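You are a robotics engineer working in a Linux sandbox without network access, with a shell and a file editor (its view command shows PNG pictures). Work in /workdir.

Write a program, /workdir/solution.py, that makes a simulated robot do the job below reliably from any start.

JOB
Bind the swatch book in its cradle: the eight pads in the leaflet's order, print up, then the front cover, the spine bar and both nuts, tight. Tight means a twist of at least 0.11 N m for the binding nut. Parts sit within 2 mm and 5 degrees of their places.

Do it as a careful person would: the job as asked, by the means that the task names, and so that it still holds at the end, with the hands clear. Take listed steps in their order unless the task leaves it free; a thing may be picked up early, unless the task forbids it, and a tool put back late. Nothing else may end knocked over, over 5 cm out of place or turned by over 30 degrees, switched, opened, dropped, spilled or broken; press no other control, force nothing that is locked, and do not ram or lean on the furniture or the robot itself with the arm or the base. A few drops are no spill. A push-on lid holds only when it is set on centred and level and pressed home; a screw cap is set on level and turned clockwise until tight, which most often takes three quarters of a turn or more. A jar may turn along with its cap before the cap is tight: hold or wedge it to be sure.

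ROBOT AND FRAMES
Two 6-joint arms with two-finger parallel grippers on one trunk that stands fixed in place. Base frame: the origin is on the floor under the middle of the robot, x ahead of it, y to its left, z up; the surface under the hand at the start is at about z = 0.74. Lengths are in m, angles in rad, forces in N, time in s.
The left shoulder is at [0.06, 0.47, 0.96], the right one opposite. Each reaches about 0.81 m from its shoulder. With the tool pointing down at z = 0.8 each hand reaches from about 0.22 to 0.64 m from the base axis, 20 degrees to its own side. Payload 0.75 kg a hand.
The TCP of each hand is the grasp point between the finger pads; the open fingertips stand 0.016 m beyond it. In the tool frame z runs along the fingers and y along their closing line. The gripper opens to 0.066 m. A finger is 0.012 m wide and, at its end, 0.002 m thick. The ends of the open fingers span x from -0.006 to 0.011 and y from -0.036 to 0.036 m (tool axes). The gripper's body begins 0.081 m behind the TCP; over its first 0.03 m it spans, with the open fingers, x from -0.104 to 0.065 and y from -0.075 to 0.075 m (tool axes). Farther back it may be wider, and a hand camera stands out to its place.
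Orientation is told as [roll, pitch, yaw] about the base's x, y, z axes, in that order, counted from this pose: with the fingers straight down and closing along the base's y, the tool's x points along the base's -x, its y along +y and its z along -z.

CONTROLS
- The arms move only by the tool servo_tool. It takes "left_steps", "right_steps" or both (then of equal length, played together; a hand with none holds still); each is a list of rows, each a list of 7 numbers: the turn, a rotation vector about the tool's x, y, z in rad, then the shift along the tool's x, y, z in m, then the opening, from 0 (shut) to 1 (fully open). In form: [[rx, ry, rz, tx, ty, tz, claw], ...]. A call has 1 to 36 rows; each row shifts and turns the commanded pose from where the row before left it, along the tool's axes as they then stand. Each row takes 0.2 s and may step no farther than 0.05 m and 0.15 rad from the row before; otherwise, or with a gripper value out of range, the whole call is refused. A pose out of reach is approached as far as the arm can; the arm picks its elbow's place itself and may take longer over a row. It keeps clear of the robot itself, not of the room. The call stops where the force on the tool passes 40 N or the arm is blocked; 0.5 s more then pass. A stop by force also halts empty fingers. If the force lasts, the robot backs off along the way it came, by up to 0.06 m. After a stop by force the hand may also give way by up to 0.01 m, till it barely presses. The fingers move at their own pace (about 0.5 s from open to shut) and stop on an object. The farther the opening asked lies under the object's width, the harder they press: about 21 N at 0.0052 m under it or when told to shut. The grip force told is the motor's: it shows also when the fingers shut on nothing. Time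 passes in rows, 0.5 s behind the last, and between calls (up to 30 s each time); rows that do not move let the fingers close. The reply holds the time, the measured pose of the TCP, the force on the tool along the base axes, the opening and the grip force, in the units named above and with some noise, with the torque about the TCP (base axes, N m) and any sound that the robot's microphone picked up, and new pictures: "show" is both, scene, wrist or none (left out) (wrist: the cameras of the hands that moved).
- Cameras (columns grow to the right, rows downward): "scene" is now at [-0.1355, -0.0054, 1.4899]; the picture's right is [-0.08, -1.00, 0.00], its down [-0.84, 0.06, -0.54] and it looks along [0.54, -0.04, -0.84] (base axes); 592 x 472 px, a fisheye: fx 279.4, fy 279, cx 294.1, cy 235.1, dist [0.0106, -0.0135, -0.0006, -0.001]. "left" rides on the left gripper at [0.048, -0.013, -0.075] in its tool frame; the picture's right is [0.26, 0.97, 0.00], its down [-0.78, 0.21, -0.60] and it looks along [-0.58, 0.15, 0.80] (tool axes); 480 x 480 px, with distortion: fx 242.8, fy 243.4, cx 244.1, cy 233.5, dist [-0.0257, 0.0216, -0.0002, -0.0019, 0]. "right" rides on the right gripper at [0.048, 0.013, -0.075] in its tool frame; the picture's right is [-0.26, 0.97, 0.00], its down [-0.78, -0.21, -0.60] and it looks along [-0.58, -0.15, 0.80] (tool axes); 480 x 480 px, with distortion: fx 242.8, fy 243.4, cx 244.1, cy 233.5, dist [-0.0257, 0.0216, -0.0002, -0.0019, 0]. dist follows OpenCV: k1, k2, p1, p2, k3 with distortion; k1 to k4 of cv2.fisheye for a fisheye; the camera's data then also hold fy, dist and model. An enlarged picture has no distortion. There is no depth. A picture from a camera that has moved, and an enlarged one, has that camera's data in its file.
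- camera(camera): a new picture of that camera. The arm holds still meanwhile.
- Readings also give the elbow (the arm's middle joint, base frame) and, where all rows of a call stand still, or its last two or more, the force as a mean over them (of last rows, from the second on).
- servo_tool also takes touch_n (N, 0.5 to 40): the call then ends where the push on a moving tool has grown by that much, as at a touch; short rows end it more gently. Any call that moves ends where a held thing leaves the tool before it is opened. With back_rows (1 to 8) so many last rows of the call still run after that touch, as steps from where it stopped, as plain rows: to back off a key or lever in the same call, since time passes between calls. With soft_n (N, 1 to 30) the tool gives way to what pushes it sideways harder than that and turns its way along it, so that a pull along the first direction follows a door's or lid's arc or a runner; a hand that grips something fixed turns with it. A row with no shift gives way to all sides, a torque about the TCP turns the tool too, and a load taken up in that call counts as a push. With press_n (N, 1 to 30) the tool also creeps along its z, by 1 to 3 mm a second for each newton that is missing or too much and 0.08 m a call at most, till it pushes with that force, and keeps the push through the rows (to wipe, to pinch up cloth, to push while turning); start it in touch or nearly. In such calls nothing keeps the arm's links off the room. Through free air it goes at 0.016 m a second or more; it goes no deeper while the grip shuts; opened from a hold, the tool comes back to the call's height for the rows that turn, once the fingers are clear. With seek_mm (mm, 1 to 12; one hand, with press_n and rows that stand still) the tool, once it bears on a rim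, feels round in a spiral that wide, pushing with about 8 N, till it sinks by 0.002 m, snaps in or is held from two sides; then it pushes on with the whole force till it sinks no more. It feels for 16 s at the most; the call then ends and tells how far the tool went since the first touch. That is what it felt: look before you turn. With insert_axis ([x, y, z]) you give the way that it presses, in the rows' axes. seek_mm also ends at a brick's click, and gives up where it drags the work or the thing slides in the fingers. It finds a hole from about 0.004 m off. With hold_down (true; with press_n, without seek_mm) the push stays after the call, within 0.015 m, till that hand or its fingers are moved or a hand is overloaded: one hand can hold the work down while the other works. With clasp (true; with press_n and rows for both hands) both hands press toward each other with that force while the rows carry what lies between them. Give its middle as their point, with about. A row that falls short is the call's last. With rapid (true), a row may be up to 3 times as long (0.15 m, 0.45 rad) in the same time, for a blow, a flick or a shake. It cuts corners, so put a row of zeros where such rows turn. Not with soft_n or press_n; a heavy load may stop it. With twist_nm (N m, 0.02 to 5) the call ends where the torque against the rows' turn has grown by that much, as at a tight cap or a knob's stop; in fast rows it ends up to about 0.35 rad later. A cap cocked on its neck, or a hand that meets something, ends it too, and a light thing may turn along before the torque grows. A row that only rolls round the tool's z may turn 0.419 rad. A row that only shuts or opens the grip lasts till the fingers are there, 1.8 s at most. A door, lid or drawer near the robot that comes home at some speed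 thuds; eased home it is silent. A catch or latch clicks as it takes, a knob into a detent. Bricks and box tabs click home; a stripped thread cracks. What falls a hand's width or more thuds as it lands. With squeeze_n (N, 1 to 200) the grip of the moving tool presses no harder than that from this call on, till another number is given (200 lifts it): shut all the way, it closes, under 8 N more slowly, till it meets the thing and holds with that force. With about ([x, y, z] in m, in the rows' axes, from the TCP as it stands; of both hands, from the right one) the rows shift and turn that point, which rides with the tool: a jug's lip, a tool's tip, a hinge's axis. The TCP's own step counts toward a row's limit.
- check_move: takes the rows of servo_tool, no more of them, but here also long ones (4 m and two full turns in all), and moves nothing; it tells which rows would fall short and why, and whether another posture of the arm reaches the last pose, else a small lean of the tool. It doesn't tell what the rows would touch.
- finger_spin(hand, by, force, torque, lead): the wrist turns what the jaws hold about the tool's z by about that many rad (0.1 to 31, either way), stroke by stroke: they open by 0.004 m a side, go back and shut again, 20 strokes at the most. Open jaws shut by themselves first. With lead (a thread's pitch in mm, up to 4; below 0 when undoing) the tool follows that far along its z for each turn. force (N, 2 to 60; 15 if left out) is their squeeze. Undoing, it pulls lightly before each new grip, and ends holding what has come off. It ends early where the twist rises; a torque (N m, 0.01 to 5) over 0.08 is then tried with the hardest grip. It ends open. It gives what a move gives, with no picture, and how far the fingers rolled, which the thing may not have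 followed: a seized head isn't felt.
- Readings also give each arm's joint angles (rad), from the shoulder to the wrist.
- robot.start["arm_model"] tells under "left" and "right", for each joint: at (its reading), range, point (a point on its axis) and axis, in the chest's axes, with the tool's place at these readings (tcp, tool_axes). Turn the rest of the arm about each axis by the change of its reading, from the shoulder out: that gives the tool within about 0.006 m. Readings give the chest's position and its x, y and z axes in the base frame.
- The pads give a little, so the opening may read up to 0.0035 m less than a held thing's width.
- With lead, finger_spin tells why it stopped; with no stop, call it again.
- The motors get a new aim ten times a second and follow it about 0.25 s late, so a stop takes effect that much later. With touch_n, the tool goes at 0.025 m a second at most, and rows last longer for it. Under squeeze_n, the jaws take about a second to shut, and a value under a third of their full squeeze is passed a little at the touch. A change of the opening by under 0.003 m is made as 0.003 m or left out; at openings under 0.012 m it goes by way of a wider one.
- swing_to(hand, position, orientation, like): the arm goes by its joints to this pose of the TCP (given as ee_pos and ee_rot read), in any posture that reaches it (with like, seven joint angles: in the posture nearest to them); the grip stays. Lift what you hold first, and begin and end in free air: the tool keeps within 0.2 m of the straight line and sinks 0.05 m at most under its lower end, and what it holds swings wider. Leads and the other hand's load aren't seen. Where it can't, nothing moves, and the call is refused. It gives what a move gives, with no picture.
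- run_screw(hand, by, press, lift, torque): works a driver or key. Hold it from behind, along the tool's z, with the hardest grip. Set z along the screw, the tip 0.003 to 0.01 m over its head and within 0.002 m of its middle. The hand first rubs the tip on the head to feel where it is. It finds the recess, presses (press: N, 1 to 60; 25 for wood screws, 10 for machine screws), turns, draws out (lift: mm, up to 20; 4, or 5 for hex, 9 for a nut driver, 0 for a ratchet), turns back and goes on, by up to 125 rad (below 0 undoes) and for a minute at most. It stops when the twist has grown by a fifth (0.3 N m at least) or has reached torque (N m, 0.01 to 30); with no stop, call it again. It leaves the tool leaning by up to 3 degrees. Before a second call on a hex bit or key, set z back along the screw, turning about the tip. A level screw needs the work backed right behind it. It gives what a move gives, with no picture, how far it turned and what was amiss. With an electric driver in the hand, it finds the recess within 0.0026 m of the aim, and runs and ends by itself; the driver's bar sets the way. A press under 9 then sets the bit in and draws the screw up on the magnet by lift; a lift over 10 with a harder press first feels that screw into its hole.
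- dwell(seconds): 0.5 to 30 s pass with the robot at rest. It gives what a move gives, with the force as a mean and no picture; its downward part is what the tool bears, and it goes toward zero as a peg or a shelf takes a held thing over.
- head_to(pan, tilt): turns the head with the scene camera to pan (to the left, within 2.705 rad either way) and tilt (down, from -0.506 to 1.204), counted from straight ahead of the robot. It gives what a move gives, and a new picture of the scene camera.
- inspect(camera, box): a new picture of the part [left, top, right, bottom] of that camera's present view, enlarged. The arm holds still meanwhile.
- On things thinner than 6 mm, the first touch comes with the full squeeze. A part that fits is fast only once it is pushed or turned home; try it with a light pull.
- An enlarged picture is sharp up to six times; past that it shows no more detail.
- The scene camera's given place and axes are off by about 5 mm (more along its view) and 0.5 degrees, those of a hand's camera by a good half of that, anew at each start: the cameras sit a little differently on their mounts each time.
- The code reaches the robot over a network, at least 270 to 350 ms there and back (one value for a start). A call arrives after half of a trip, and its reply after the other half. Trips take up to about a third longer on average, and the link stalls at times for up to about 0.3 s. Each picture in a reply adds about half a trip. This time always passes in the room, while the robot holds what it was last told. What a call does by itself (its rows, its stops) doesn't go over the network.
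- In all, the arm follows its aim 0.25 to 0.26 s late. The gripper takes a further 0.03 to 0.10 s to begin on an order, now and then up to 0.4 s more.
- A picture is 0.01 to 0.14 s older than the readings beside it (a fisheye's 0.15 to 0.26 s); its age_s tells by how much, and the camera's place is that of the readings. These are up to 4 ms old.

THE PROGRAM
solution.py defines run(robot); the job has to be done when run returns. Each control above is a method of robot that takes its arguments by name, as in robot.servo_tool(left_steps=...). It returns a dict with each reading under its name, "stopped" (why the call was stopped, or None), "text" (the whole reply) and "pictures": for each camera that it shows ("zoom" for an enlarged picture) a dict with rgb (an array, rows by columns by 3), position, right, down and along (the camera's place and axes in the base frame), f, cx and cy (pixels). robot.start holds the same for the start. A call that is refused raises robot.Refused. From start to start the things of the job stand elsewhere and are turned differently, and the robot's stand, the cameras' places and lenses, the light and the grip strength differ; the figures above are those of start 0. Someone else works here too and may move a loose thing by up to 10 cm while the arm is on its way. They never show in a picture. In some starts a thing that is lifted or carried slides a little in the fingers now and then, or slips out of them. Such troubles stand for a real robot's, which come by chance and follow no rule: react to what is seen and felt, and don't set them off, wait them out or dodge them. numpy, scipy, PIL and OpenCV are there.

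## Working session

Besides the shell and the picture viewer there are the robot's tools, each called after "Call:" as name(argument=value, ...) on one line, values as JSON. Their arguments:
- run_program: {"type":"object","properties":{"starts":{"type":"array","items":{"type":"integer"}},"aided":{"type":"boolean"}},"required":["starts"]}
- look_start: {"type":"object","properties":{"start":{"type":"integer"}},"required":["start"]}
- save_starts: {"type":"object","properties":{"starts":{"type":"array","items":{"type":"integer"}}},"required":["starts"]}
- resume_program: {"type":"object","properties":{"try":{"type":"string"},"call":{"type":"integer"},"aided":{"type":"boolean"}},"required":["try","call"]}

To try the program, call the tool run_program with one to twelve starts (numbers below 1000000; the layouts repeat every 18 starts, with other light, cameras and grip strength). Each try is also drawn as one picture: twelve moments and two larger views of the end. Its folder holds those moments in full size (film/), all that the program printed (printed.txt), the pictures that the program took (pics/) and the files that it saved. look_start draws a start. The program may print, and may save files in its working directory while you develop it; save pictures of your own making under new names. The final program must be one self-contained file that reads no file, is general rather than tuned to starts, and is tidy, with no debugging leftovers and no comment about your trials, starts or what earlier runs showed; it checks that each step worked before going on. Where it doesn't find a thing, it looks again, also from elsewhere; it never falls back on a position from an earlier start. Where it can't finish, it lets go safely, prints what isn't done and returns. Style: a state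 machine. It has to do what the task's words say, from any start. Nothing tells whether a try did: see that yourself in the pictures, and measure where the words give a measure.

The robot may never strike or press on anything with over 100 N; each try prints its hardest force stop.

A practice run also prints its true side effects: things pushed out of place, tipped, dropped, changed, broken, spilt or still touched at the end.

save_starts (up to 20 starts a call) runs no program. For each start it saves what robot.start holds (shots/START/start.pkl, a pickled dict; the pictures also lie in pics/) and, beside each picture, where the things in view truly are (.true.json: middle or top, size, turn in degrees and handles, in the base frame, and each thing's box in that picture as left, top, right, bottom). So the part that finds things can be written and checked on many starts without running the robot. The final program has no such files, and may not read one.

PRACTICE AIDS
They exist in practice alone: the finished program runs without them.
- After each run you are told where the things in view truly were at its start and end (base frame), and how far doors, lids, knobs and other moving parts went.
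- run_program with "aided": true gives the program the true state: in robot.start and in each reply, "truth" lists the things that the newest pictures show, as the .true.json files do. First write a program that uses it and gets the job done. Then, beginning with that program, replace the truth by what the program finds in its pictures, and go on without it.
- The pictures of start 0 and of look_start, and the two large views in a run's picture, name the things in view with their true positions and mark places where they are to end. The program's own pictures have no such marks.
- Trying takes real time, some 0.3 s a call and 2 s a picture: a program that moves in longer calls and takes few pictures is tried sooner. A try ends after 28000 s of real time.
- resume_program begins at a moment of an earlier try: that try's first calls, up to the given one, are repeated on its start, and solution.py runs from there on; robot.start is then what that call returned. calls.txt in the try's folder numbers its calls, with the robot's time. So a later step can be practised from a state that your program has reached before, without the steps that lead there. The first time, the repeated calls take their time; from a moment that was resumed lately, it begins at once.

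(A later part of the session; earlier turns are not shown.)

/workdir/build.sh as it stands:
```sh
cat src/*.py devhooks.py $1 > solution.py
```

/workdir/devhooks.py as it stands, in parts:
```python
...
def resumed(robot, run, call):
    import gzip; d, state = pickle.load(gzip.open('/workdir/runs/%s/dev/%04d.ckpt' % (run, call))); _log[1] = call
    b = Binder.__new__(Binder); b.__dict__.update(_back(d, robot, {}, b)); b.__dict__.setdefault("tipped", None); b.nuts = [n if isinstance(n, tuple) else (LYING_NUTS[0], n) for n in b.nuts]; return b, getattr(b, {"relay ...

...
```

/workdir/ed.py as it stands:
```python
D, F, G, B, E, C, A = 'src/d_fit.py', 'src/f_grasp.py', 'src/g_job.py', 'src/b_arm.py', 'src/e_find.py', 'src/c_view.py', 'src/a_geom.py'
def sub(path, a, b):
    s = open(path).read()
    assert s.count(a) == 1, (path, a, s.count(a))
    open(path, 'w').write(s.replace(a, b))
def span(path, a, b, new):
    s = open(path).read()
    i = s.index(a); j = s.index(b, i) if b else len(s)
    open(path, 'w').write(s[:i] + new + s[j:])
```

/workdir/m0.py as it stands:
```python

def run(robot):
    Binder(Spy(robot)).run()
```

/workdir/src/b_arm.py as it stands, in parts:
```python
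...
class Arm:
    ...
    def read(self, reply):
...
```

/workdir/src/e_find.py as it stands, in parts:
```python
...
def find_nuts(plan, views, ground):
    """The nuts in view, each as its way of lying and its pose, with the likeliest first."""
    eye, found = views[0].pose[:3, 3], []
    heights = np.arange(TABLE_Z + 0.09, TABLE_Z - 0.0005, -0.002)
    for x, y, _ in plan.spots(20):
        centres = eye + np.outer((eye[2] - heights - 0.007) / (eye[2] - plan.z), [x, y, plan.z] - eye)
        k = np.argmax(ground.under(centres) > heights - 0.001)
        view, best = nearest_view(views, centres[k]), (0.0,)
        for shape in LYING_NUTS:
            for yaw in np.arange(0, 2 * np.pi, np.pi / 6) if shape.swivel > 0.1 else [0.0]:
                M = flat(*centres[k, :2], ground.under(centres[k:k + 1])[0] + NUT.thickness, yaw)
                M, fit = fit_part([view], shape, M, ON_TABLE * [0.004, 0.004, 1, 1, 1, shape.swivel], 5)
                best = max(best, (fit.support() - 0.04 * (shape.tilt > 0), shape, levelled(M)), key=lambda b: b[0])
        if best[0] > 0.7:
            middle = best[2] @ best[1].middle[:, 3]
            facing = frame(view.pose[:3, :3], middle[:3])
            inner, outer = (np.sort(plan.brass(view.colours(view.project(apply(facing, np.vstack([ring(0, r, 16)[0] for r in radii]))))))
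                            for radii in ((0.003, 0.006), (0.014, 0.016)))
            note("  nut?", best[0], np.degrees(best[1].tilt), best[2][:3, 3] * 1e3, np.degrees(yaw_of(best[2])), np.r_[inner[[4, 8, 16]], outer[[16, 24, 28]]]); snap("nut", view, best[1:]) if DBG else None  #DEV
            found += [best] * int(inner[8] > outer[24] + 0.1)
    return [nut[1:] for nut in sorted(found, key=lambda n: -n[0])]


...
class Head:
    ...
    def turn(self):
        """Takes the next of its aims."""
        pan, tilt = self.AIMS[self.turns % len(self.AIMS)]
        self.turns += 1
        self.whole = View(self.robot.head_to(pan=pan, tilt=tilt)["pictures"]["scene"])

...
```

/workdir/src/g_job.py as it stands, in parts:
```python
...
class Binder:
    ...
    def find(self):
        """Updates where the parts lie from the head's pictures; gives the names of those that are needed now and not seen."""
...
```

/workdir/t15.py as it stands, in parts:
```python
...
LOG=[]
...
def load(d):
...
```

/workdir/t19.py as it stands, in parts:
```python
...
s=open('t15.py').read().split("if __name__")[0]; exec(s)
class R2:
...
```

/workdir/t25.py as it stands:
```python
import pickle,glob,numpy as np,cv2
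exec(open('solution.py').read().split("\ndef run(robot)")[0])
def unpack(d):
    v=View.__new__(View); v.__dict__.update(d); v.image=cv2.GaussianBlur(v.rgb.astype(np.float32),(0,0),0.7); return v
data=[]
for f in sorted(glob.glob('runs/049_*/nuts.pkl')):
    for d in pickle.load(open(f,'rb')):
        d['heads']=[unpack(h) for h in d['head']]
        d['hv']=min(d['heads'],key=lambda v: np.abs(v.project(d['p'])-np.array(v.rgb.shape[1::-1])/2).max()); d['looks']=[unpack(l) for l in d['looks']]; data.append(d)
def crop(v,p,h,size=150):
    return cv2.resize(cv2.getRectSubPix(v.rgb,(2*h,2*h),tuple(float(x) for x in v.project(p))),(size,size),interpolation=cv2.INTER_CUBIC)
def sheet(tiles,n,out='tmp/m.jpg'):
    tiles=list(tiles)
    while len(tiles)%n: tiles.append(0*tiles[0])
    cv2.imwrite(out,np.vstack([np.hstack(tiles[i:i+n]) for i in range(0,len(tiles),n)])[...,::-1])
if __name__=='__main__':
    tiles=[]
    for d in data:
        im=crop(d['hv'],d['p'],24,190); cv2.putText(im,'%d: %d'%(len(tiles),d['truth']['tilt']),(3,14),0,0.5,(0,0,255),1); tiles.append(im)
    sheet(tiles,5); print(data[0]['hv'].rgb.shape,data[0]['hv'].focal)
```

```bash
cd /workdir && cat src/a_geom.py src/b_arm.py
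```

```text
"""Binds the swatch book: eight pads, the front cover, the spine bar and two nuts."""
from itertools import product

import cv2
import numpy as np
from scipy.optimize import least_squares, linear_sum_assignment

# ---------------------------------------------------------------- geometry

EX, EY, EZ = np.eye(3)
TOOL_DOWN = np.diag([-1.0, 1.0, -1.0])


def unit(v):
    return v / (np.linalg.norm(v, axis=-1, keepdims=True) + 1e-12)


def rot(w):
    return cv2.Rodrigues(np.asarray(w, float))[0]


def rotvec(R):
    v = 0.5 * np.array([R[2, 1] - R[1, 2], R[0, 2] - R[2, 0], R[1, 0] - R[0, 1]])
    s, c = np.linalg.norm(v), 0.5 * (np.trace(R) - 1)
    if c < -0.99:
        return cv2.Rodrigues(np.ascontiguousarray(R))[0].ravel()
    return v * (np.arctan2(s, c) / s if s > 1e-9 else 1.0)


def frame(R=None, p=(0, 0, 0)):
    M = np.eye(4)
    if R is not None:
        M[:3, :3] = R
    M[:3, 3] = p
    return M


def shift(*p):
    return frame(None, p if len(p) == 3 else p[0])


def inverse(M):
    return frame(M[:3, :3].T, -M[:3, :3].T @ M[:3, 3])


def apply(M, X):
    return np.asarray(X, float) @ M[:3, :3].T + M[:3, 3]


def small(x):
    """The motion of a shift x[:3] and a turn x[3:]."""
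    return frame(rot(x[3:]), x[:3])


def gap(A, B):
    """The motion that leads from A to B, in the axes of A."""
    D = inverse(A) @ B
    return np.r_[D[:3, 3], rotvec(D[:3, :3])]


def flat(x, y, z, yaw):
    return frame(rot(yaw * EZ), (x, y, z))


def yaw_of(M):
    return np.arctan2(M[1, 0], M[0, 0])


def between(A, B, share):
    """The pose that lies a share of the straight way from A to B."""
    return frame(A[:3, :3] @ rot(share * rotvec(A[:3, :3].T @ B[:3, :3])), A[:3, 3] + share * (B - A)[:3, 3])


def levelled(M):
    return flat(*M[:3, 3], yaw_of(M))


def tilt_of(M):
    return np.arccos(np.clip(M[2, 2], -1, 1))


def wrap(a):
    return (a + np.pi) % (2 * np.pi) - np.pi


def angles_of(R):
    A = R @ TOOL_DOWN
    return [float(np.arctan2(A[2, 1], A[2, 2])), float(-np.arcsin(A[2, 0])), float(np.arctan2(A[1, 0], A[0, 0]))]


def from_angles(a):
    return rot(a[2] * EZ) @ rot(a[1] * EY) @ rot(a[0] * EX) @ TOOL_DOWN


def leaning(azimuth, lean, side=0.0):
    """Tool axes with the fingers leaning toward an azimuth, the camera on top, the closing line tipped by side."""
    ahead = np.array([np.cos(azimuth), np.sin(azimuth), 0.0])
    z = np.sin(lean) * ahead - np.cos(lean) * EZ
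    x = np.cos(lean) * ahead + np.sin(lean) * EZ
    return rot(side * ahead) @ np.column_stack([x, np.cross(z, x), z])


class Chain:
    """Kinematics of one arm. Joint angles are signed so that both arms follow the same formulas."""

    MOVING = [0, 1, 3, 4, 5, 6]

    def __init__(self, start, hand):
        model = start["arm_model"][hand]
        point = np.array(model["point"]) + np.round(start["chest position"], 3)
        mirror = np.sign(model["axis"][0][2])
        self.sign = np.array([mirror, 1, 1, mirror, 1, mirror])
        self.range = np.sort(np.array(model["range"])[self.MOVING] * self.sign[:, None], axis=1)
        self.shoulder = point[1]
        upper = point[3] - point[1]
        self.upper = np.linalg.norm(upper)
        self.crook = np.arctan2(upper @ np.cross(model["axis"][1], EZ), upper[2]) - model["at"][1]
        self.fore = np.linalg.norm(point[5] - point[3])
        self.hand = np.linalg.norm(np.array(model["tcp"]) - model["point"][5])

    def joints(self, readings):
        return np.array(readings)[self.MOVING] * self.sign

    def readings(self, q):
        return [float(a) for a in np.insert(q * self.sign, 2, 0.0)]

    def links(self, q):
        """The tool's pose, and a point and the direction of each joint's axis."""
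        turn = rot(q[0] * EZ)
        elbow = self.shoulder + self.upper * turn @ [np.sin(q[1] + self.crook), 0, np.cos(q[1] + self.crook)]
        fore = turn @ rot((q[1] + q[2]) * EY)
        wrist = elbow + self.fore * fore[:, 2]
        rolled = fore @ rot(q[3] * EZ)
        R = rolled @ rot(q[4] * EY) @ rot(q[5] * EZ)
        points = np.array([self.shoulder, self.shoulder, elbow, wrist, wrist, wrist])
        axes = np.array([EZ, turn[:, 1], turn[:, 1], fore[:, 2], rolled[:, 1], R[:, 2]])
        return frame(R, wrist + self.hand * R[:, 2]), points, axes

    def pose(self, q):
        return self.links(q)[0]

    def jacobian(self, q):
        M, points, axes = self.links(q)
        return np.vstack([np.cross(axes, M[:3, 3] - points).T, axes.T])

    def solve(self, M):
        """Joint angles for a pose, elbow up; for one out of reach, those of the nearly straight arm."""
        w = M[:3, 3] - self.hand * M[:3, 2] - self.shoulder
        c = np.clip((w @ w - self.upper ** 2 - self.fore ** 2) / (2 * self.upper * self.fore), -0.9, 0.995)
        bend = np.arccos(c)
        lift = np.arctan2(np.hypot(w[0], w[1]), w[2]) - np.arctan2(self.fore * np.sin(bend), self.upper + self.fore * c)
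        waist = np.arctan2(w[1], w[0])
        W = (rot(waist * EZ) @ rot((lift + bend) * EY)).T @ M[:3, :3]
        return np.array([waist, lift - self.crook, bend + self.crook, np.arctan2(W[1, 2], W[0, 2]),
                         np.arccos(np.clip(W[2, 2], -1, 1)), np.arctan2(W[2, 1], -W[2, 0])])


# ---------------------------------------------------------------- arms

class Trouble(Exception):
    """A step did not work out."""


class Arm:
    """One arm: its readings, the play of its joints, and the map from readings to where the tool truly is."""

    JOINT_NOISE = np.array([1.0, 3.5, 4.0, 2.0, 3.0, 3.0]) * 1e-3
    # offsets of the six joints, then shift and turn of the shoulder, then of the tool
    ERROR_SPREAD = np.repeat([0.03, 0.008, 0.01, 0.0015, 0.005], [6, 3, 3, 3, 3])
    FULL_WIDTH = 0.066
    GIVE = 0.0013  # how much lower the tool reads than it is while it bears on something

    def __init__(self, robot, hand):
        self.robot, self.hand = robot, hand
        self.chain = Chain(robot.start, hand)
        self.inward = -np.sign(self.chain.shoulder[1])
        self.claw = self.told_claw = 1.0
        self.parked, self.mounted, self.held = False, False, None
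        self.sag = np.array([0, 0.02, 0.008, 0, 0, 0.0])
        self.play = np.array([1.5, 11, 6, 2, 2, 2]) * 1e-3
        self.doubt = np.array([np.diag([(2 * n) ** 2, (0.3 * p) ** 2]) for n, p in zip(self.JOINT_NOISE, self.play)])
        self.errors = np.zeros(len(self.ERROR_SPREAD))
        self.sightings = []
        self.read(robot.start)
        self.command = self.chain.pose(self.q)
        self.mount = inverse(self.chain.pose(self.q)) @ View(robot.start["pictures"][hand]).pose

    def read(self, reply):
        h = self.hand
        q = self.chain.joints(reply[h + "_joint angles"])
        M = self.chain.pose(q)
        miss = np.r_[np.array(reply[h + "_ee_pos"]) - M[:3, 3], rotvec(from_angles(reply[h + "_ee_rot"]) @ M[:3, :3].T)]
        weight = np.repeat([1 / 0.08, 1 / 1.2], 3)
        J = self.chain.jacobian(q) * weight[:, None]
        self.q = q + np.linalg.solve(J.T @ J + np.eye(6) / 0.55 ** 2, J.T @ (miss * weight))
        self.width, self.force, self.moment = reply[h + "_width"], np.array(reply[h + "_contact_force"]), np.array(reply[h + "_moment"])
        if hasattr(self, "command"): record(self)  #DEV

    # -- where the tool truly is

    def place(self, q, errors=None):
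        """The tool's pose on the table for joint readings q."""
        e = self.errors if errors is None else errors
        base = shift(self.chain.shoulder)
        return base @ small(e[6:12]) @ inverse(base) @ self.chain.pose(q + e[:6]) @ small(e[12:])

    def refit(self):
        """Fits the arm's errors to the camera poses that pictures of the table have given."""
        floor = np.diag(np.repeat([0.0006, 0.003], 3) ** 2)
        weights = [np.linalg.cholesky(np.linalg.inv(np.linalg.inv(known) + floor)).T for _, _, known in self.sightings]

        def misses(e):
            return np.concatenate([e / self.ERROR_SPREAD] + [
                w @ gap(camera, self.place(q, e) @ self.mount) for (q, camera, _), w in zip(self.sightings, weights)])

        self.errors = least_squares(misses, self.errors, loss="soft_l1", f_scale=2, x_scale=0.01).x

    @property
    def tool(self):
        return self.place(self.q)

    def joints_for(self, M, within=2e-5):
        q = self.chain.solve(M)
        wish = M
        for _ in range(6):
            miss = inverse(self.place(q)) @ M
            if np.abs(miss - np.eye(4)).max() < within:
                break
            wish = wish @ miss
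            q = self.chain.solve(wish)
        return q

    def margin(self, q):
        """How far the joints stay from their limits and the elbow from straight, in rad. The wrist's rolls need more."""
        low, high = self.chain.range.T
        rolls = (high - np.abs(q))[[3, 5]].min() * np.sin(q[4]) - 0.02
        return min((q - low).min(), (high - q).min() + 0.02, 0.25 * (q[2] - self.chain.crook - 0.2), 0.3 * (q[4] - 0.12), rolls)

    def look(self):
        view = View(self.robot.camera(camera=self.hand)["pictures"][self.hand])
        view.pose = self.tool @ self.mount
        Fingers(self.width).hide(view, inverse(self.mount))
        return view

    def measure_mount(self):
        """Finds the camera's place on the gripper from the fingers' outline at two openings."""
        views = []
        for claw in (0.3, 1.0):
            self.fingers(claw)
            views.append((View(self.robot.camera(camera=self.hand)["pictures"][self.hand]), Fingers(self.width)))
        for guess in (shift(x, y, 0) for x in (0, 0.005, -0.005) for y in (0, 0.005, -0.005)):
            fit = Fit([(view, shape, lambda x: inverse(self.mount) @ guess @ small(x)) for view, shape in views],
                      np.repeat([0.004, 0.005], 3), 16)
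            if min(fit.support(0), fit.support(1)) > 0.75:
                self.mount = inverse(guess @ small(fit.x)) @ self.mount
                return True
        return False

    # -- moving

    @property
    def aim(self):
        return self.chain.solve(self.command)

    def within(self, q):
        low, high = self.chain.range.T
        return np.clip(q, np.maximum(low + 0.002, [-9, -9, self.chain.crook + 0.08, -9, -9, -9]), high - 0.002)

    def row(self, M):
        """The row that takes the command to a pose, as far as the joints go. The robot keeps four decimals of it."""
        aim = self.aim
        move = np.round(gap(self.command, self.chain.pose(self.within(aim + wrap(self.chain.solve(M) - aim)))), 4)
        self.command = self.command @ small(move)
        return [*move[3:].tolist(), *move[:3].tolist(), float(self.claw)]

    def before(self, rows):
        """The command as it stood before its latest rows."""
        M = self.command
        for row in reversed(rows):
            M = M @ inverse(small(row[3:6] + row[:3]))
        return M

    def play_rows(self, rows, **options):
        """Sends rows, after one for the fingers if their opening is new; gives why the arm stopped, or None."""
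        if self.claw != self.told_claw:
            rows = [[0, 0, 0, 0, 0, 0, float(self.claw)]] + rows
        self.told_claw, self.parked = self.claw, False
        for k in range(0, len(rows), 36):
            try:
                reply = self.robot.servo_tool(**{self.hand + "_steps": rows[k:k + 36]}, **options)
            except self.robot.Refused:
                self.command = self.before(rows[k:])
                raise
            self.read(reply)
            if reply["stopped"]:
                self.command = self.chain.pose(self.q)
                return reply["stopped"]
            lag = gap(self.before(rows[k + 36:]), self.chain.pose(self.q))
            if np.linalg.norm(lag[:3]) > 0.05 or np.linalg.norm(lag[3:]) > 0.15:
                self.restart()
                return "it doesn't follow"
        return None

    def restart(self):
        """Gives the arm a command that is known, right where it is."""
        aim = self.within(self.q - self.sag)
        self.command = self.chain.pose(aim)
        self.read(self.robot.swing_to(hand=self.hand, position=self.command[:3, 3].tolist(), orientation=angles_of(self.command[:3, :3]),
                                      like=self.chain.readings(aim)))

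    def rows(self, aims, step):
        """Rows that take the command through these joint positions, at most a step at a time."""
        aims, rows = [self.within(aim) for aim in aims], []
        for last, aim in zip([self.aim] + aims, aims):
            count, longest = 1 + int(np.abs(aim - last).max() / (4 * step)), 1.0
            while longest > step:
                poses = [self.chain.pose(q) for q in np.linspace(last, aim, count + 1)]
                moves = np.array([gap(A, B) for A, B in zip(poses, poses[1:])])
                longest = max(np.linalg.norm(moves[:, :3], axis=1).max(), np.linalg.norm(moves[:, 3:], axis=1).max() / 3.5)
                count = max(count + 1, int(count * longest / step))
            rows += [self.row(M) for M in poses[1:]]
        return rows

    def learn(self, way):
        """Refines each joint's sag and play from where it came to rest after moving one way."""
        for j in np.flatnonzero(way * (np.abs(self.q - self.aim - self.sag) < 0.05)):
            H = np.array([1.0, -way[j]])
            P = self.doubt[j] + np.diag([(0.7 * self.JOINT_NOISE[j]) ** 2, 0])
            gain = P @ H / (H @ P @ H + (0.7 * self.JOINT_NOISE[j]) ** 2)
            change = gain * (self.q[j] - self.aim[j] - H @ [self.sag[j], self.play[j]])
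            self.sag[j] += change[0]
            self.play[j] = np.clip(self.play[j] + change[1], 0, 0.02)
            self.doubt[j] = P - np.outer(gain, H @ P)

    def follow(self, path, step=0.03, free=True, **options):
        """Goes through joint positions in one move; one through free air also tells about the joints."""
        aims, last = [], self.q
        for q in path:
            way = np.where(np.abs(q - last) > 0.003, np.sign(q - last), 0)
            aims += [last - self.sag + way * self.play, q - self.sag + way * self.play][len(aims) > 0:]
            last = q
        stopped = self.play_rows(self.rows(aims, step), **options)
        if free and not stopped:
            self.learn(way)
        return stopped

    def line(self, start, goal, spacing=0.025):
        whole = gap(start, goal)
        count = int(1 + np.linalg.norm(whole[:3]) / spacing + np.linalg.norm(whole[3:]) / (8 * spacing))
        return [self.joints_for(between(start, goal, k / count)) for k in range(1, count + 1)]

    def glide(self, goal, step=0.012, free=True):
        """Moves the tool along a straight line."""
        if self.follow(self.line(self.tool, goal), step, free):
            raise Trouble(f"the {self.hand} arm met something")

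    def arch(self, goal, height):
        start = self.tool
        up, over = (shift(0, 0, max(0.0, height - M[2, 3])) @ M for M in (start, goal))
        path = self.line(start, up) if start[2, 3] < height - 0.005 else []
        return path + self.line(up, over, 0.08) + (self.line(over, goal) if goal[2, 3] < height else [])

    def travel(self, goal, height=0.885):
        """Rises to a safe height, crosses over and comes down on the goal; higher where the wrist has to roll the long way round."""
        path = self.arch(goal, height)
        if np.abs(np.diff([self.q] + path, axis=0)).max() > 3:
            path = self.arch(goal, height + 0.04)
            path[:-1] = [np.clip(q, -2.85, 2.85) for q in path[:-1]]
        if self.follow(path):
            raise Trouble(f"the {self.hand} arm met something")

    def park(self):
        if not self.parked:
            self.travel(frame(leaning(0.94 * self.inward, 0.5), [0.36, -0.45 * self.inward, 0.98]))
            self.parked = True

    def shifts(self, steps, turn=np.zeros(3)):
        """Rows that shift the tool by these steps along the table's axes, and turn it in the first of them."""
        inverse_jacobian = np.linalg.inv(self.chain.jacobian(self.q))
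        here = self.tool[:3, 3]
        gain = np.column_stack([self.place(self.q + 1e-5 * dq)[:3, 3] - here for dq in inverse_jacobian.T[:3]]) / 1e-5
        M = frame(rot(turn) @ self.command[:3, :3], self.command[:3, 3])
        return [self.row(shift(np.linalg.solve(gain, way)) @ M) for way in np.cumsum(steps, axis=0)]

    def miss(self, goal, point):
        """The shift and the turn by which a frame that rides with the tool falls short of a goal."""
        now = self.tool @ point
        return np.r_[goal[:3, 3] - now[:3, 3], rotvec(goal[:3, :3] @ now[:3, :3].T)]

    def come_again(self, change, turn):
        """Rises and comes down by the same way each time, so that friction acts alike, with a shift and a turn."""
        aside = 0.001 * unit(np.cross(EZ, self.tool[:3, 3] - self.chain.shoulder))
        steps = [0.01 * EZ] * 2 + [0.004 * EZ + 2 * aside + change / 2] * 2 + [-2.5 * aside] * 2 + [0 * EZ, aside] + [-0.004 * EZ] * 7
        if self.play_rows(self.shifts(steps[:2]) + self.shifts(steps[2:], turn)):
            raise Trouble(f"the {self.hand} arm met something")

    def hover(self, goal, point, slack, tries=14):
        """Brings a frame that rides with the tool down on a goal, within a slack: sideways, in height, tilt and turn.

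        Each arrival scatters, so later misses are made up for only in part."""
        for k in range(tries):
            miss = self.miss(goal, point)
            turn = np.clip(miss[3:], -0.08, 0.08) * (np.abs(miss[3:]) > 0.7 * np.array(slack)[[2, 2, 3]]).any()
            sure = np.clip(miss[:3], -0.0015, 0.0015) * (1 - max(0.3, 1 / max(k, 1)))
            self.come_again(np.clip(miss[:3] - sure, -0.03, 0.03) - np.cross(turn, (self.tool @ point - self.tool)[:3, 3]), turn)
            miss = self.miss(goal, point)
            note("  hover", miss * 1e3)  #DEV
            if (np.abs([np.hypot(*miss[:2]), miss[2], np.hypot(*miss[3:5]), miss[5]]) <= np.multiply(slack, 1 + 0.05 * k)).all():
                return True
        return False

    def sink(self, point, height, step=0.008, over=None):
        """Lowers a frame that rides with the tool to a height, keeping it over a spot; False if something holds it up."""
        lead, now = 0.0, (self.tool @ point)[:3, 3]
        while now[2] > height + 0.0007:
            down = np.clip(0.7 * (now[2] - height), 0.0012, step)
            back = np.zeros(3)
            if over is not None:
                outward = unit((now - self.chain.shoulder) * [1, 1, 0])
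                back = 0.4 * np.clip(outward @ (over - now), -0.002, 0.002) * outward
            count = int(np.ceil(down / 0.006))
            stopped = self.play_rows(self.shifts([(back - down * EZ) / count] * count))
            before, now = now, (self.tool @ point)[:3, 3]
            lead = max(0.0, lead + down - (before - now)[2])
            note("  sink", now * 1e3, lead * 1e3)  #DEV
            if stopped:
                return False
            if lead > 0.005:
                self.rise(lead)
                return False
        return True

    def dip_line(self, point):
        """The way of a frame that rides with the tool, and of the joints, per unit that the shoulder alone lowers it."""
        turn = 1e-4 * np.eye(6)[1]
        way = ((self.place(self.q + turn) - self.tool) @ point)[:3, 3]
        return way / -way[2], turn / -way[2]

    def nod(self, point, down):
        """Lowers the command of a frame that rides with the tool by the shoulder alone; gives the frame's height.

        Friction holds the other joints meanwhile, so that what the tool bears on isn't shoved aside."""
        if self.play_rows(self.rows([self.aim + down * self.dip_line(point)[1]], 0.006)):
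            raise Trouble(f"the {self.hand} arm met something")
        return (self.tool @ point)[2, 3]

    def dip(self, point, height, push=0.008):
        """Nods down toward a height, till the command leads by a push, and eases off again; gives the height reached."""
        lead, now = 0.0, (self.tool @ point)[2, 3]
        while now > height + 0.0007 and lead < push - 0.0005:
            down = min(0.004, max(0.0015, now - height), push - lead)
            before, now = now, self.nod(point, down)
            lead = max(0.0, lead + down - (before - now))
            note("  dip", (self.tool @ point)[:3, 3] * 1e3, lead * 1e3, self.force)  #DEV
        return min(now, self.nod(point, -lead)) if lead > 0.002 else now

    def lift(self, point, height, floor=0.0):
        """Nods back up to a height. Eases off and gives False where the frame is held down, or sinks under a floor after all."""
        start = now = (self.tool @ point)[2, 3]
        pulled = 0.0
        while now < height:
            if now < floor or pulled - (now - start) > 0.036:
                self.nod(point, pulled)
                return False
            now, pulled = self.nod(point, -0.004), pulled + 0.004
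            note("  lift", now * 1e3, (pulled - (now - start)) * 1e3)  #DEV
        return True

    def rise(self, height):
        count = int(np.ceil(abs(height) / 0.006))
        if self.play_rows(self.shifts([height / count * EZ] * count)):
            raise Trouble(f"the {self.hand} arm met something")

    def fingers(self, claw, rows=3, **options):
        self.claw = claw
        self.play_rows([[0, 0, 0, 0, 0, 0, float(claw)]] * rows, **options)

    def claw_for(self, shape, gap):
        return min(1.0, (shape.width + 2 * gap) / self.FULL_WIDTH)
```

```bash
cd /workdir && cat src/c_view.py src/d_fit.py; cat t27.py t28.py
```

```text
# ---------------------------------------------------------------- pictures

class View:
    """A picture with its camera."""

    def __init__(self, picture):
        self.rgb = np.ascontiguousarray(picture["rgb"])
        self.image = cv2.GaussianBlur(self.rgb.astype(np.float32), (0, 0), 0.7)
        u, _, v = np.linalg.svd(np.column_stack([picture["right"], picture["down"], picture["along"]]))
        self.pose = frame(u @ v, picture["position"])
        self.focal = np.array([picture["f"], picture.get("fy", picture["f"])])
        self.centre = np.array([picture["cx"], picture["cy"]])
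        self.dist, self.fisheye = picture.get("dist"), picture.get("model") == "fisheye"
        self.hidden = np.zeros(self.rgb.shape[:2], np.uint8)

    def pixels(self, X):
        """Where points given in the camera's axes appear."""
        x = X[..., :2] / np.maximum(X[..., 2:], 1e-4)
        if self.dist is not None:
            r2, k = (x ** 2).sum(-1, keepdims=True), self.dist
            if self.fisheye:
                r = np.sqrt(r2) + 1e-12
                t = np.arctan(r)
                x = x * t * np.polyval([k[3], k[2], k[1], k[0], 1], t * t) / r
            else:
                a, b = x[..., :1], x[..., 1:]
                x = x * (1 + r2 * (k[0] + r2 * k[1])) + np.concatenate(
                    [2 * k[2] * a * b + k[3] * (r2 + 2 * a * a), k[2] * (r2 + 2 * b * b) + 2 * k[3] * a * b], -1)
        return x * self.focal + self.centre

    def project(self, X):
        return self.pixels(apply(inverse(self.pose), X))

    def rays(self, uv):
        """Directions on the table's axes in which pixels look."""
        uv = np.asarray(uv, float)
        X = np.concatenate([(uv - self.centre) / self.focal, np.ones_like(uv[..., :1])], -1)
        for _ in range(0 if self.dist is None else 8):
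            X[..., :2] += (uv - self.pixels(X)) / self.focal
        return unit(X) @ self.pose[:3, :3].T

    def ground(self, uv, z):
        d = self.rays(uv)
        return self.pose[:3, 3] + d * (z - self.pose[2, 3]) / d[..., 2:]

    def colours(self, uv):
        grid = uv.reshape(-1, uv.shape[-2] if uv.ndim > 1 else 1, 2).astype(np.float32)
        out = cv2.remap(self.image, grid[..., 0], grid[..., 1], cv2.INTER_LINEAR, borderMode=cv2.BORDER_REPLICATE)
        return out.reshape(*uv.shape[:-1], 3)

    def cover(self, X, border):
        """Marks the hull of points, given in the camera's axes, as hiding what lies behind."""
        flatly = X[:, :2] / np.maximum(X[:, 2:], 0.004) * self.focal + self.centre
        near = np.abs(flatly - self.centre).max(1, keepdims=True) < 1.2 * self.centre.max()
        hull = cv2.convexHull(np.round(np.where(near, self.pixels(X), flatly)).astype(np.int32))
        cv2.fillConvexPoly(self.hidden, hull, 1)
        cv2.polylines(self.hidden, [hull], True, 1, 2 * border - 1)

    def shows(self, uv, border=3):
        size = np.array(self.rgb.shape[1::-1])
        i = np.clip(uv, 0, size - 1).astype(int)
        return ((uv > border) & (uv < size - 1 - border)).all(-1) & (self.hidden[i[..., 1], i[..., 0]] == 0)


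# ---------------------------------------------------------------- shapes, and fitting their edges to pictures
# A part's origin is the middle of its top face; x runs along it, y toward its holes, z up.

POST_X, POST_Y, POST_RADIUS, TIP_RADIUS, POST_HEIGHT = 0.05, 0.016, 0.0025, 0.0015, 0.054
RIM, LOWER, HOLE, POST, TIP = range(5)


def ring(centre, radius, count, inward=False):
    a = np.arange(count) * 2 * np.pi / count
    out = np.column_stack([np.cos(a), np.sin(a), 0 * a])
    return centre + radius * out, np.cross(EZ, out), -out if inward else out


def line(a, b, out, step):
    count = max(2, int(np.linalg.norm(np.subtract(b, a)) / step) + 1)
    return np.linspace(a, b, count), np.tile(unit(np.subtract(b, a)), (count, 1)), np.tile(out, (count, 1))


def joined(pieces):
    """Points, directions along the edge, directions away from the face, and kinds."""
    return [np.concatenate([p[0][k] for p in pieces]) for k in range(3)] + [
        np.concatenate([np.full(len(p[0][0]), p[1]) for p in pieces])]


class Plate:
    def __init__(self, length, width, thickness, hole_y, hole_radius=0.0033, dull=True, grips=(0.03, 0.04, 0.05, 0.058, 0.066)):
        self.length, self.width, self.thickness, self.grips = length, width, thickness, grips
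        self.hole_y, self.hole_radius, self.dull = hole_y, hole_radius, dull
        self.holes, self.underside = np.array([[-POST_X, hole_y, 0], [POST_X, hole_y, 0]]), shift(0, hole_y, -thickness)
        x, y = np.meshgrid(np.linspace(-0.46, 0.46, 12) * length, np.array([-0.4, -0.15, 0.15, 0.4]) * width)
        self.face = np.column_stack([x.ravel(), y.ravel(), 0 * x.ravel()])
        self.hull = np.array([[x * length, y * width, z] for x in np.linspace(-0.5, 0.5, 7) for y in (-0.5, 0.5) for z in (0, -thickness)])

    def sides(self):
        a, b = self.length / 2, self.width / 2
        for s in (1, -1):
            yield line([0.002 - a, s * b, 0], [a - 0.002, s * b, 0], s * EY, 0.004)
            yield line([s * a, 0.002 - b, 0], [s * a, b - 0.002, 0], s * EX, 0.0025)

    def edges(self, eye):
        pieces = [(ring(h, self.hole_radius, 14, True), HOLE) for h in self.holes]
        for P, T, out in self.sides():
            pieces.append(((P, T, out), RIM))
            if unit(eye - P.mean(0)) @ out[0] > 0.15:
                pieces.append(((P - self.thickness * EZ, T, out - 2 * EZ), LOWER))
        return joined(pieces)


class Posts:
    """The posts in the back cover's axes, from a height up."""

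    dull, face = False, np.zeros((1, 3))

    def __init__(self, low, places=(-POST_X, POST_X)):
        self.low, self.feet = low, np.array([[x, POST_Y, 0] for x in places])

    def pieces(self, eye):
        for foot in self.feet:
            yield ring(foot + POST_HEIGHT * EZ, TIP_RADIUS, 10), TIP
            if np.linalg.norm((eye - foot)[:2]) > 0.25 * eye[2]:
                for out in np.outer((1, -1), unit(np.cross(EZ, eye - foot))):
                    side = foot + POST_RADIUS * out
                    yield line(side + (self.low + 0.003) * EZ, side + (POST_HEIGHT - 0.002) * EZ, out, 0.002), POST

    def edges(self, eye):
        return joined(list(self.pieces(eye)))


class Back(Plate):
    """The back cover with its two posts. The cradle's brackets hide its corners."""

    def edges(self, eye):
        pieces = [(line([-0.058, s * self.width / 2, 0], [0.058, s * self.width / 2, 0], s * EY, 0.004), RIM) for s in (1, -1)]
        for s in (1, -1):
            if unit(eye - s * self.length / 2 * EX) @ (s * EX) < 0:
                pieces.append((line([s * self.length / 2, -0.02, 0], [s * self.length / 2, 0.02, 0], s * EX, 0.003), RIM))
        return joined(pieces + [piece for piece in Posts(0.0).pieces(eye) if piece[1] == POST])


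class BarredCover(Plate):
    """The front cover with the spine bar over its holes."""

    def __init__(self):
        super().__init__(COVER.length, COVER.width, COVER.thickness, POST_Y)
        self.holes, self.face = [], self.face[self.face[:, 1] < 0]


class Nut:
    radius, width, bore, thickness, dull, swivel = 0.0103, 0.02, 0.0027, 0.012, False, 1e-5
    face, underside = ring(np.zeros(3), 0.0065, 16)[0], shift(0, 0, -thickness)
    hull = np.vstack([ring(np.zeros(3), radius, 12)[0], ring(-thickness * EZ, radius, 12)[0]])

    def edges(self, eye):
        P, T, out = ring(np.zeros(3), self.radius, 36)
        front = np.einsum("ij,ij->i", unit(eye - P), out) > 0.12
        return joined([((P, T, out), RIM), (ring(np.zeros(3), self.bore, 16, True), HOLE),
                       ((P[front] - self.thickness * EZ, T[front], out[front] - 2 * EZ), LOWER)])


class LyingNut(Nut):
    """The outline and the bore of a nut that lies tipped toward x. Its origin is where its top would be if it stood upright."""

    WHEEL, COLLAR = [(0.0041, Nut.radius), (-0.0041, Nut.radius)], [(-0.0041, 0.0064), (-0.0079, 0.0064)]

    def __init__(self, tilt):
        bodies = [np.vstack([ring(z * EZ, radius, 20)[0] for z, radius in rims]) @ rot(tilt * EY).T for rims in (self.WHEEL, self.COLLAR)]
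        self.tilt, self.middle = tilt, frame(rot(tilt * EY), -(np.vstack(bodies)[:, 2].min() + self.thickness) * EZ)
        self.bodies = [P + self.middle[:3, 3] for P in bodies]
        self.swivel = 0.2 if np.sin(tilt) > 0.1 else Nut.swivel

    def edges(self, eye):
        across, pieces = np.linalg.svd([eye])[2][1:].T, []
        shadows = [np.float32(P @ across * 1000) for P in self.bodies]
        for P, own, other in zip(self.bodies, shadows, shadows[::-1]):
            hull, other = cv2.convexHull(own, returnPoints=False)[:, 0], cv2.convexHull(other)
            pieces += [(line(P[i], P[j], P[i] + P[j] - 2 * P.mean(0), 0.002), RIM) for i, j in zip(hull, np.roll(hull, 1))
                       if cv2.pointPolygonTest(other, ((own[i] + own[j]) / 2).tolist(), True) < -0.3]
        facing = unit(eye) @ self.middle[:3, 2]
        if abs(facing) > 0.3:
            P, T, out = ring((self.WHEEL[0] if facing > 0 else self.COLLAR[1])[0] * EZ, self.bore, 16, True)
            pieces.append(((apply(self.middle, P), T @ self.middle[:3, :3].T, out @ self.middle[:3, :3].T), HOLE))
        return joined(pieces)


PAD, COVER = Plate(0.15, 0.052, 0.005, POST_Y), Plate(0.15, 0.052, 0.003, POST_Y)
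BAR = Plate(0.14, 0.016, 0.003, 0.0, 0.003, dull=False, grips=(0.018, 0.052, 0.062))
BACK, NUT, RAIL = Back(0.15, 0.052, 0.003, POST_Y), Nut(), Plate(0.1, 0.032, 0.005, 0.0, grips=(0.01, 0.03))
LYING_NUTS = [LyingNut(tilt) for tilt in np.radians([0, 47, 90, 180])]


def face_colour(view, shape, M, near=None):
    """The colour of a part's top face, as a whole or near some points of it; M leads from the part's axes to the camera's."""
    uv = view.pixels(apply(M, shape.face))
    seen = view.shows(uv)
    if seen.sum() < 4:
        return None
    colours = view.colours(uv)[seen]
    return np.median(colours if near is None else colours[np.argsort(np.abs(near[:, :1] - shape.face[seen, 0]))[:, :10]], axis=-2)


class EdgeSearch:
    """The colour steps that lie near a shape's expected edges in one picture."""

    def __init__(self, view, shape, place, x, reach):
        M = place(x)
        P, T, out, kind = shape.edges(inverse(M)[:3, 3])
        X = apply(M, P)
        uv = view.pixels(X)
        seen = view.shows(uv) & (X[:, 2] > 0.02)
        P, T, out, uv, self.kind = P[seen], T[seen], out[seen], uv[seen], kind[seen]
        self.share, self.empty = seen.mean(), seen.sum() < 6
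        if self.empty:
            return
        along = unit(view.pixels(apply(M, P + 1e-4 * T)) - uv)
        normal = along[:, ::-1] * [1, -1]
        normal *= np.where(np.sum(normal * (view.pixels(apply(M, P + 1e-4 * out)) - uv), 1) < 0, -1, 1)[:, None]
        self.slope = np.stack([np.sum(normal * (view.pixels(apply(place(x + 1e-5 * e), P)) - uv), 1) / 1e-5
                               for e in np.eye(len(x))], 1)
        k = np.arange(-reach - 3, reach + 1.01, 0.5)
        track = uv[:, None] + k[:, None] * normal[:, None]
        aside = along[:, None] * np.where(np.isin(self.kind, (HOLE, TIP)), 0.4, 1.5)[:, None, None]
        colours = (view.colours(track) + view.colours(track + aside) + view.colours(track - aside)) / 3
        step = np.linalg.norm(colours[:, 2:] - colours[:, :-2], axis=-1)
        a, b, c = step[:, 4:-2], step[:, 5:-1], step[:, 6:]
        self.offset = k[6:-2] + 0.25 * np.clip((a - c) / np.minimum(a - 2 * b + c, -1e-6), -1, 1)
        level = 1.5 + 0.02 * np.linalg.norm(colours[:, 6:-2], axis=-1)
        self.strength = (b >= a) * (b > c) * b ** 2 / (b ** 2 + level ** 2) * view.shows(track[:, 6:-2], 2)
        self.strength *= np.minimum(1, 0.25 + 2 * b / (step.max(1, keepdims=True) + 1e-6))
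        self.glare = colours[:, np.abs(k) <= 3].min((1, 2)) > 245
        face = face_colour(view, shape, M)
        if shape.dull and face is not None:
            inner, like = colours[:, 1:-7] + 12, 0.0
            for colour in (face + 12, face_colour(view, shape, M, P)[:, None] + 12):
                tint = np.linalg.norm(unit(inner) - unit(colour), axis=-1) / 0.1
                shade = np.log(np.linalg.norm(inner, axis=-1) / np.linalg.norm(colour, axis=-1)) / 0.35
                like = np.maximum(like, 0.1 + 0.9 * np.exp(-0.5 * (tint ** 2 + shade ** 2)))
            self.strength *= np.where(np.isin(self.kind, (RIM, HOLE))[:, None], like, 0.6)

    def pull(self, dx, blur):
        """For each edge point, how far off the likeliest step lies, and how much it counts."""
        off = self.offset - (self.slope @ dx)[:, None]
        w = self.strength * np.exp(-0.5 * (off / blur) ** 2)
        total = w.sum(1)
        return (w * off).sum(1) / (total + 1e-9), total / (total + 0.2)


class Fit:
    """Finds the numbers x that lay shapes' edges on the edges in pictures.

    Each sight is (view, shape, place); place(x) leads from the shape's axes to the camera's.
    spread tells how far from zero x is expected, reach how many pixels away the edges may be."""

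    PIXEL_NOISE = 1.0

    def __init__(self, sights, spread, reach):
        prior = np.diag(1 / np.square(spread))
        self.x, self.information = np.zeros(len(spread)), prior
        for far in [r for r in (reach, reach / 2) if r > 4] + [4, 3]:
            searches = [EdgeSearch(*sight, self.x, far) for sight in sights]
            usable = [s for s in searches if not s.empty]
            dx = np.zeros_like(self.x)
            for blur in np.geomspace(0.5 * far if far > 3 else 0.8, max(0.55, 0.12 * far), 8):
                H, g = prior.copy(), -prior @ (self.x + dx)
                for s in usable:
                    off, weight = s.pull(dx, blur)
                    weighted = s.slope.T * weight / max(self.PIXEL_NOISE, blur) ** 2
                    H += weighted @ s.slope
                    g += weighted @ off
                dx += np.linalg.solve(H, g)
            self.x, self.information = self.x + dx, H
        self.searches, self.rest = searches, dx

    def support(self, index=0, kinds=(RIM, HOLE)):
        """The share of a sight's edge points of these kinds that have a clear step within a pixel, apart from those in glare."""
        s = self.searches[index]
        chosen = None if s.empty else np.isin(s.kind, kinds) & ~(s.glare & (s.kind == RIM))
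        if s.empty or chosen.sum() < 4:
            return 0.0
        near = np.abs(s.offset - (s.slope @ self.rest)[:, None]) < 1.0
        return float(((s.strength * near).max(1) > 0.3)[chosen].mean())


FREE, ON_TABLE = np.ones(6), np.array([1, 1, 1e-3, 1e-3, 1e-3, 1])


def fit_part(views, shape, M, spread, reach):
    """Refines a part's pose M in pictures whose cameras are known; spread is along and about the part's axes."""
    fit = Fit([(v, shape, lambda x, eye=inverse(v.pose): eye @ M @ small(x)) for v in views], spread, reach)
    return M @ small(fit.x), fit


class Fingers:
    """The outline of both fingers' ends in the tool's axes. Points are those of the finger on +y with the jaws shut."""

    TOP, TOE = np.array([0.0095, 0.0002, 0.0161]), np.array([-0.0005, 0.0, 0.0153])
    BACK, HEEL = np.array([0.0155, 0.0201, -0.02]), np.array([-0.0208, 0.0056, -0.04])
    BULK = np.array([[0.017, 0.024, -0.025], [0.030, 0.014, -0.045], [0.030, 0.034, -0.045], [0.02, 0.012, -0.06],
                     [-0.034, 0.006, -0.062], [-0.034, 0.03, -0.075], [0.01, 0.04, -0.075], [-0.02, 0.04, -0.045]])
    dull, face = False, np.zeros((1, 3))

    def __init__(self, width):
        self.width = width

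    def corners(self, points, side):
        return (np.array(points) + self.width / 2 * EY) * [1, side, 1]

    def edges(self, eye):
        pieces = []
        for side in (1, -1):
            top, toe, back, heel = self.corners([self.TOP, self.TOE, self.BACK, self.HEEL], side)
            for a, b, begin, end, out, step in ((top, back, 0.06, 0.6, EX, 0.0016), (top, toe, 0.15, 0.85, 0.3 * EZ - side * EY, 0.0012),
                                                (toe, heel, 0.04, 0.9, -side * EY, 0.0026)):
                pieces.append((line(a + begin * (b - a), a + end * (b - a), out, step), RIM))
        return joined(pieces)

    def hide(self, view, M):
        """Marks in a hand's picture what the fingers cover; M leads from the tool's axes to the camera's."""
        for side in (1, -1):
            for points in ([self.TOP, self.TOE, self.BACK, self.HEEL, self.BULK[0], self.BULK[-1]], [self.HEEL, *self.BULK]):
                view.cover(apply(M, self.corners(points, side)), 3)
# replay of all nut surveys
import sys,time; args=sys.argv[1:]; sys.argv=['x','src']
exec(open('t19.py').read().split("for a in args")[0].split("sys.argv=['x','src']")[1])
from multiprocessing import Pool
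def one(d):
    out=[]
    try: P,Q=load(d)
    except Exception as e: return [d+' '+str(e)]
    L=open(d+'/log.txt').read().splitlines()
    for k,l in enumerate(L):
        if '== survey' in l and 'nut' in l:
            ck=int(l.split()[0]); r=R2(d,P,ck); b,_=resumed(r,d[5:],ck); b.head.whole.rgb=np.zeros((472,592,3))
            old=next(x for x in L[k+1:] if 'survey [' in x)
            if len(b.misses)>1: b.head.turn()
            LOG.clear(); t=time.time(); b.on_post=False; b.find()
            old=re.findall(r'array\(\[(.*?)\]',old)
            out.append('%s %d %s old %s post %s %.1fs'%(d[5:],ck,b.todo[0],[[round(float(x)) for x in o.split(',')[:2]] for o in old],b.on_post,time.time()-t))
            for a in LOG: out.append('      %.2f %3d %s gaps %s'%(a[1],a[2],np.round(a[3]),a[5]))
    return out
with Pool(2) as p:
    for o in p.map(one,args): print('\n'.join(o))
exec(open('t25.py').read().split("if __name__")[0])
LOG=[]
def note(*a): LOG.append(a)
seen=set()
for d in data:
    plan=Plan(d['heads'],0.762,(0.22,-0.6),(0.82,0.5),0.002); LOG.clear()
    find_nuts(plan,d['heads'],Ground(TABLE_Z))
    print(d['truth']['tilt'],[(round(a[1],2),round(a[2]),round(a[4]),a[5]) for a in LOG if np.hypot(*(a[3][:2]-d['p'][:2]*1e3))<15])
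```

```bash
cd /workdir && cat > e33.py <<'EOF'
from ed import *
sub(E,"found += [best] * int(inner[8] > outer[24] + 0.1)","found += [best] * int(inner[16] > 0.6 and inner[8] > outer[24] + 0.15)")
EOF
PYTHONPATH=. python e33.py && cat t19.py | head -40 && sh build.sh m0.py && time python t28.py 2>&1 | tail -30
```

```text
# replay of a survey and the stray finder
import sys,time; args=sys.argv[1:]; sys.argv=['x','src']
s=open('t15.py').read().split("if __name__")[0]; exec(s)
class R2:
    def __init__(s,d,P,c): s.d,s.P,s.c=d,P,c
    def nxt(s):
        s.c=min(k for k in s.P if k>s.c); return picture(s.d,s.P[s.c])
    def inspect(s,**k): return {'pictures':{'zoom':s.nxt()}}
    def head_to(s,**k): return {'pictures':{'scene':s.nxt()}}
for a in args:
    run,ck=a.split(':'); d='runs/'+run; ck=int(ck); P,Q=load(d); r=R2(d,P,ck)
    b,_=resumed(r,run,ck); b.head.whole.rgb=np.zeros((472,592,3))
    for k in range(3):
        b.head.survey(b.ground()); LOG.clear(); t=time.time()
        M=find_stray(b.head.plan,b.head.views,b.shape,b.todo[0]); print(a,*LOG[0],round(time.time()-t,1))
        b.head.turn()
for k,im in enumerate(SN): cv2.imwrite('tmp/s%d.jpg'%k,im[...,::-1])
90 [(np.float64(0.87), 90, -113, array([0.43, 0.46, 0.62, 0.  , 0.  , 0.  ], dtype=float32))]
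180 [(np.float64(0.96), 180, 0, array([0.81, 0.85, 0.92, 0.  , 0.01, 0.01], dtype=float32))]
90 [(np.float64(0.93), 90, 7, array([0.75, 0.79, 0.85, 0.  , 0.01, 0.01], dtype=float32))]
0 [(np.float64(0.98), 0, 0, array([0.77, 0.82, 0.84, 0.  , 0.  , 0.01], dtype=float32))]
90 [(np.float64(0.84), 90, 67, array([0.72, 0.77, 0.81, 0.  , 0.  , 0.01], dtype=float32))]
0 [(np.float64(1.0), 0, 0, array([0.78, 0.82, 0.83, 0.  , 0.01, 0.01], dtype=float32))]
180 []
0 [(np.float64(0.95), 0, 0, array([0.77, 0.79, 0.81, 0.01, 0.01, 0.02], dtype=float32))]
180 [(np.float64(0.91), 180, 0, array([0.84, 0.87, 0.95, 0.  , 0.  , 0.01], dtype=float32))]
180 [(np.float64(0.91), 180, 0, array([0.8 , 0.84, 0.93, 0.01, 0.02, 0.02], dtype=float32))]
180 [(np.float64(0.94), 180, 0, array([0.85, 0.86, 0.96, 0.01, 0.01, 0.02], dtype=float32))]
0 [(np.float64(0.94), 0, 0, array([0.77, 0.79, 0.82, 0.01, 0.01, 0.02], dtype=float32))]
47 [(np.float64(0.91), 47, 149, array([0.76, 0.78, 0.8 , 0.  , 0.01, 0.03], dtype=float32))]
47 []
90 [(np.float64(0.96), 90, 152, array([0.78, 0.8 , 0.82, 0.  , 0.  , 0.  ], dtype=float32))]
real	0m12.992s
user	0m12.790s
sys	0m0.336s
```

```bash
cd /workdir && ls runs | tail -60 | tr '\n' ' '; nproc
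```

```text
040_start42 040_start44 040_start45 040_start47 040_start51 040_start52 041_start0 042_start36 042_start37 042_start39 042_start40 042_start42 042_start44 042_start45 042_start47 042_start51 042_start52 043_start54 043_start55 043_start56 043_start57 043_start58 043_start60 043_start62 043_start65 043_start66 043_start69 043_start70 043_start71 044_start73 044_start76 044_start77 044_start79 044_start80 044_start81 044_start82 044_start83 044_start85 044_start86 044_start88 044_start89 045_start81 046_start88 047_start85 048_start100 048_start101 048_start90 048_start91 048_start92 048_start93 048_start94 048_start95 048_start96 048_start97 048_start98 048_start99 049_start1 049_start16 049_start5 049_start9 2
```

```bash
cd /workdir && cat > t29.py <<'EOF'
# replay of all nut surveys: concise
import sys,time; args=sys.argv[1:]; sys.argv=['x','src']
exec(open('t19.py').read().split("for a in args")[0].split("sys.argv=['x','src']")[1])
from multiprocessing import Pool
def one(d):
    out=[]
    try: P,Q=load(d)
    except Exception as e: return [d+' '+str(e)]
    L=open(d+'/log.txt').read().splitlines()
    for k,l in enumerate(L):
        if '== survey' in l and 'nut' in l:
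          try:
            ck=int(l.split()[0]); r=R2(d,P,ck); b,_=resumed(r,d[5:],ck); b.head.whole.rgb=np.zeros((472,592,3))
            old=next(x for x in L[k+1:] if 'survey [' in x)
            if len(b.misses)>1: b.head.turn()
            LOG.clear(); t=time.time(); b.on_post=False; b.find()
            old=re.findall(r'array\(\[(.*?)\]',old)
            out.append('%s %d %s old %s new %s post %s %.1fs'%(d[5:],ck,b.todo[0],[[round(float(x)) for x in o.split(',')[:3]] for o in old],[(round(np.degrees(s.tilt)),*[round(float(x)) for x in M[:3,3]*1e3]) for s,M in b.nuts],b.on_post,time.time()-t))
          except Exception as e: out.append('%s %s'%(d,repr(e)))
    return out
with Pool(2) as p:
    for o in p.map(one,args): print('\n'.join(o))
EOF
time python t29.py runs/048_* runs/044_* 2>&1 | cut -c1-220
```

```text
048_start100 340 first nut old [[439, -289, 752], [439, -330, 752]] new [(0, 439, -289, 752), (0, 439, -330, 752)] post False 1.5s
048_start101 412 first nut old [[582, -447, 752], [691, -388, 752]] new [(0, 691, -387, 752), (0, 582, -447, 752)] post False 1.9s
048_start101 1152 first nut again old [] new [] post True 1.4s
048_start90 368 first nut old [[484, -479, 752], [444, -432, 752]] new [(0, 484, -479, 752), (0, 444, -432, 752)] post False 1.3s
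048_start91 347 first nut old [[589, -342, 752], [457, -327, 752]] new [(0, 589, -341, 752), (0, 457, -327, 752)] post False 1.6s
048_start92 373 first nut old [[577, -329, 752], [478, -302, 752]] new [(0, 577, -328, 752), (0, 478, -302, 752)] post False 1.4s
048_start93 386 first nut old [[643, -266, 752], [524, -273, 752]] new [(0, 524, -273, 752), (0, 643, -266, 752)] post False 1.6s
048_start93 395 first nut old [[586, -259, 752], [524, -273, 752]] new [(0, 587, -259, 752), (0, 524, -273, 752)] post False 1.3s
048_start94 374 first nut old [[547, -407, 752], [403, -407, 752]] new [(0, 547, -407, 752), (0, 404, -407, 752)] post False 2.1s
048_start94 698 second nut old [[405, -409, 752]] new [(0, 405, -409, 752)] post False 2.2s
048_start95 370 first nut old [[409, -383, 752], [472, -358, 752]] new [(0, 472, -358, 752), (0, 409, -383, 752)] post False 1.6s
048_start96 363 first nut old [[597, -445, 752], [500, -438, 752]] new [(0, 500, -438, 752), (0, 597, -445, 752)] post False 1.1s
048_start97 363 first nut old [[602, -437, 752], [362, -367, 752]] new [(0, 601, -437, 752), (0, 362, -367, 752)] post False 2.0s
048_start97 1026 first nut again old [] new [] post True 2.3s
048_start98 353 first nut old [[507, -375, 752], [428, -392, 752]] new [(0, 428, -392, 752), (0, 507, -375, 752)] post False 2.0s
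048_start99 364 first nut old [[514, -367, 752], [399, -328, 752]] new [(0, 515, -366, 752), (0, 399, -328, 752)] post False 1.6s
044_start73 346 first nut old [[590, -337, 752], [458, -323, 752]] new [(0, 458, -323, 752), (0, 590, -337, 752)] post False 1.7s

044_start77 377 first nut old [[414, -375, 752], [476, -350, 752]] new [(0, 477, -350, 752), (0, 414, -375, 752)] post False 1.6s
044_start79 420 first nut old [[363, -370, 752], [600, -443, 752]] new [(0, 600, -442, 752), (0, 363, -370, 752)] post False 1.8s
044_start79 514 first nut old [[600, -443, 752]] new [(0, 600, -442, 752), (90, 365, -368, 752)] post False 1.0s
044_start79 557 first nut old [[602, -445, 752]] new [(0, 602, -444, 752), (90, 365, -368, 752)] post False 1.1s
044_start79 594 first nut old [[602, -445, 752]] new [(0, 602, -445, 752), (90, 365, -368, 752)] post False 1.1s
044_start79 638 first nut old [[604, -446, 752]] new [(0, 604, -446, 752), (90, 365, -368, 752)] post False 1.1s
044_start80 360 first nut old [[511, -373, 752], [432, -391, 752]] new [(0, 511, -372, 752), (0, 432, -391, 752)] post False 1.9s

044_start82 446 first nut old [[420, -285, 752], [420, -326, 752]] new [(0, 421, -284, 752), (0, 421, -326, 752)] post False 1.8s
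044_start83 462 first nut old [[564, -439, 752], [672, -379, 752]] new [(0, 564, -438, 752), (0, 672, -378, 752)] post False 2.0s

044_start86 379 first nut old [[397, -313, 752], [498, -378, 752]] new [(0, 498, -378, 752), (0, 398, -313, 752)] post False 1.9s

044_start89 385 first nut old [[513, -398, 752], [444, -372, 752]] new [(0, 445, -372, 752), (0, 513, -398, 752)] post False 1.8s
real	0m24.239s
user	0m45.712s
sys	0m0.412s
```

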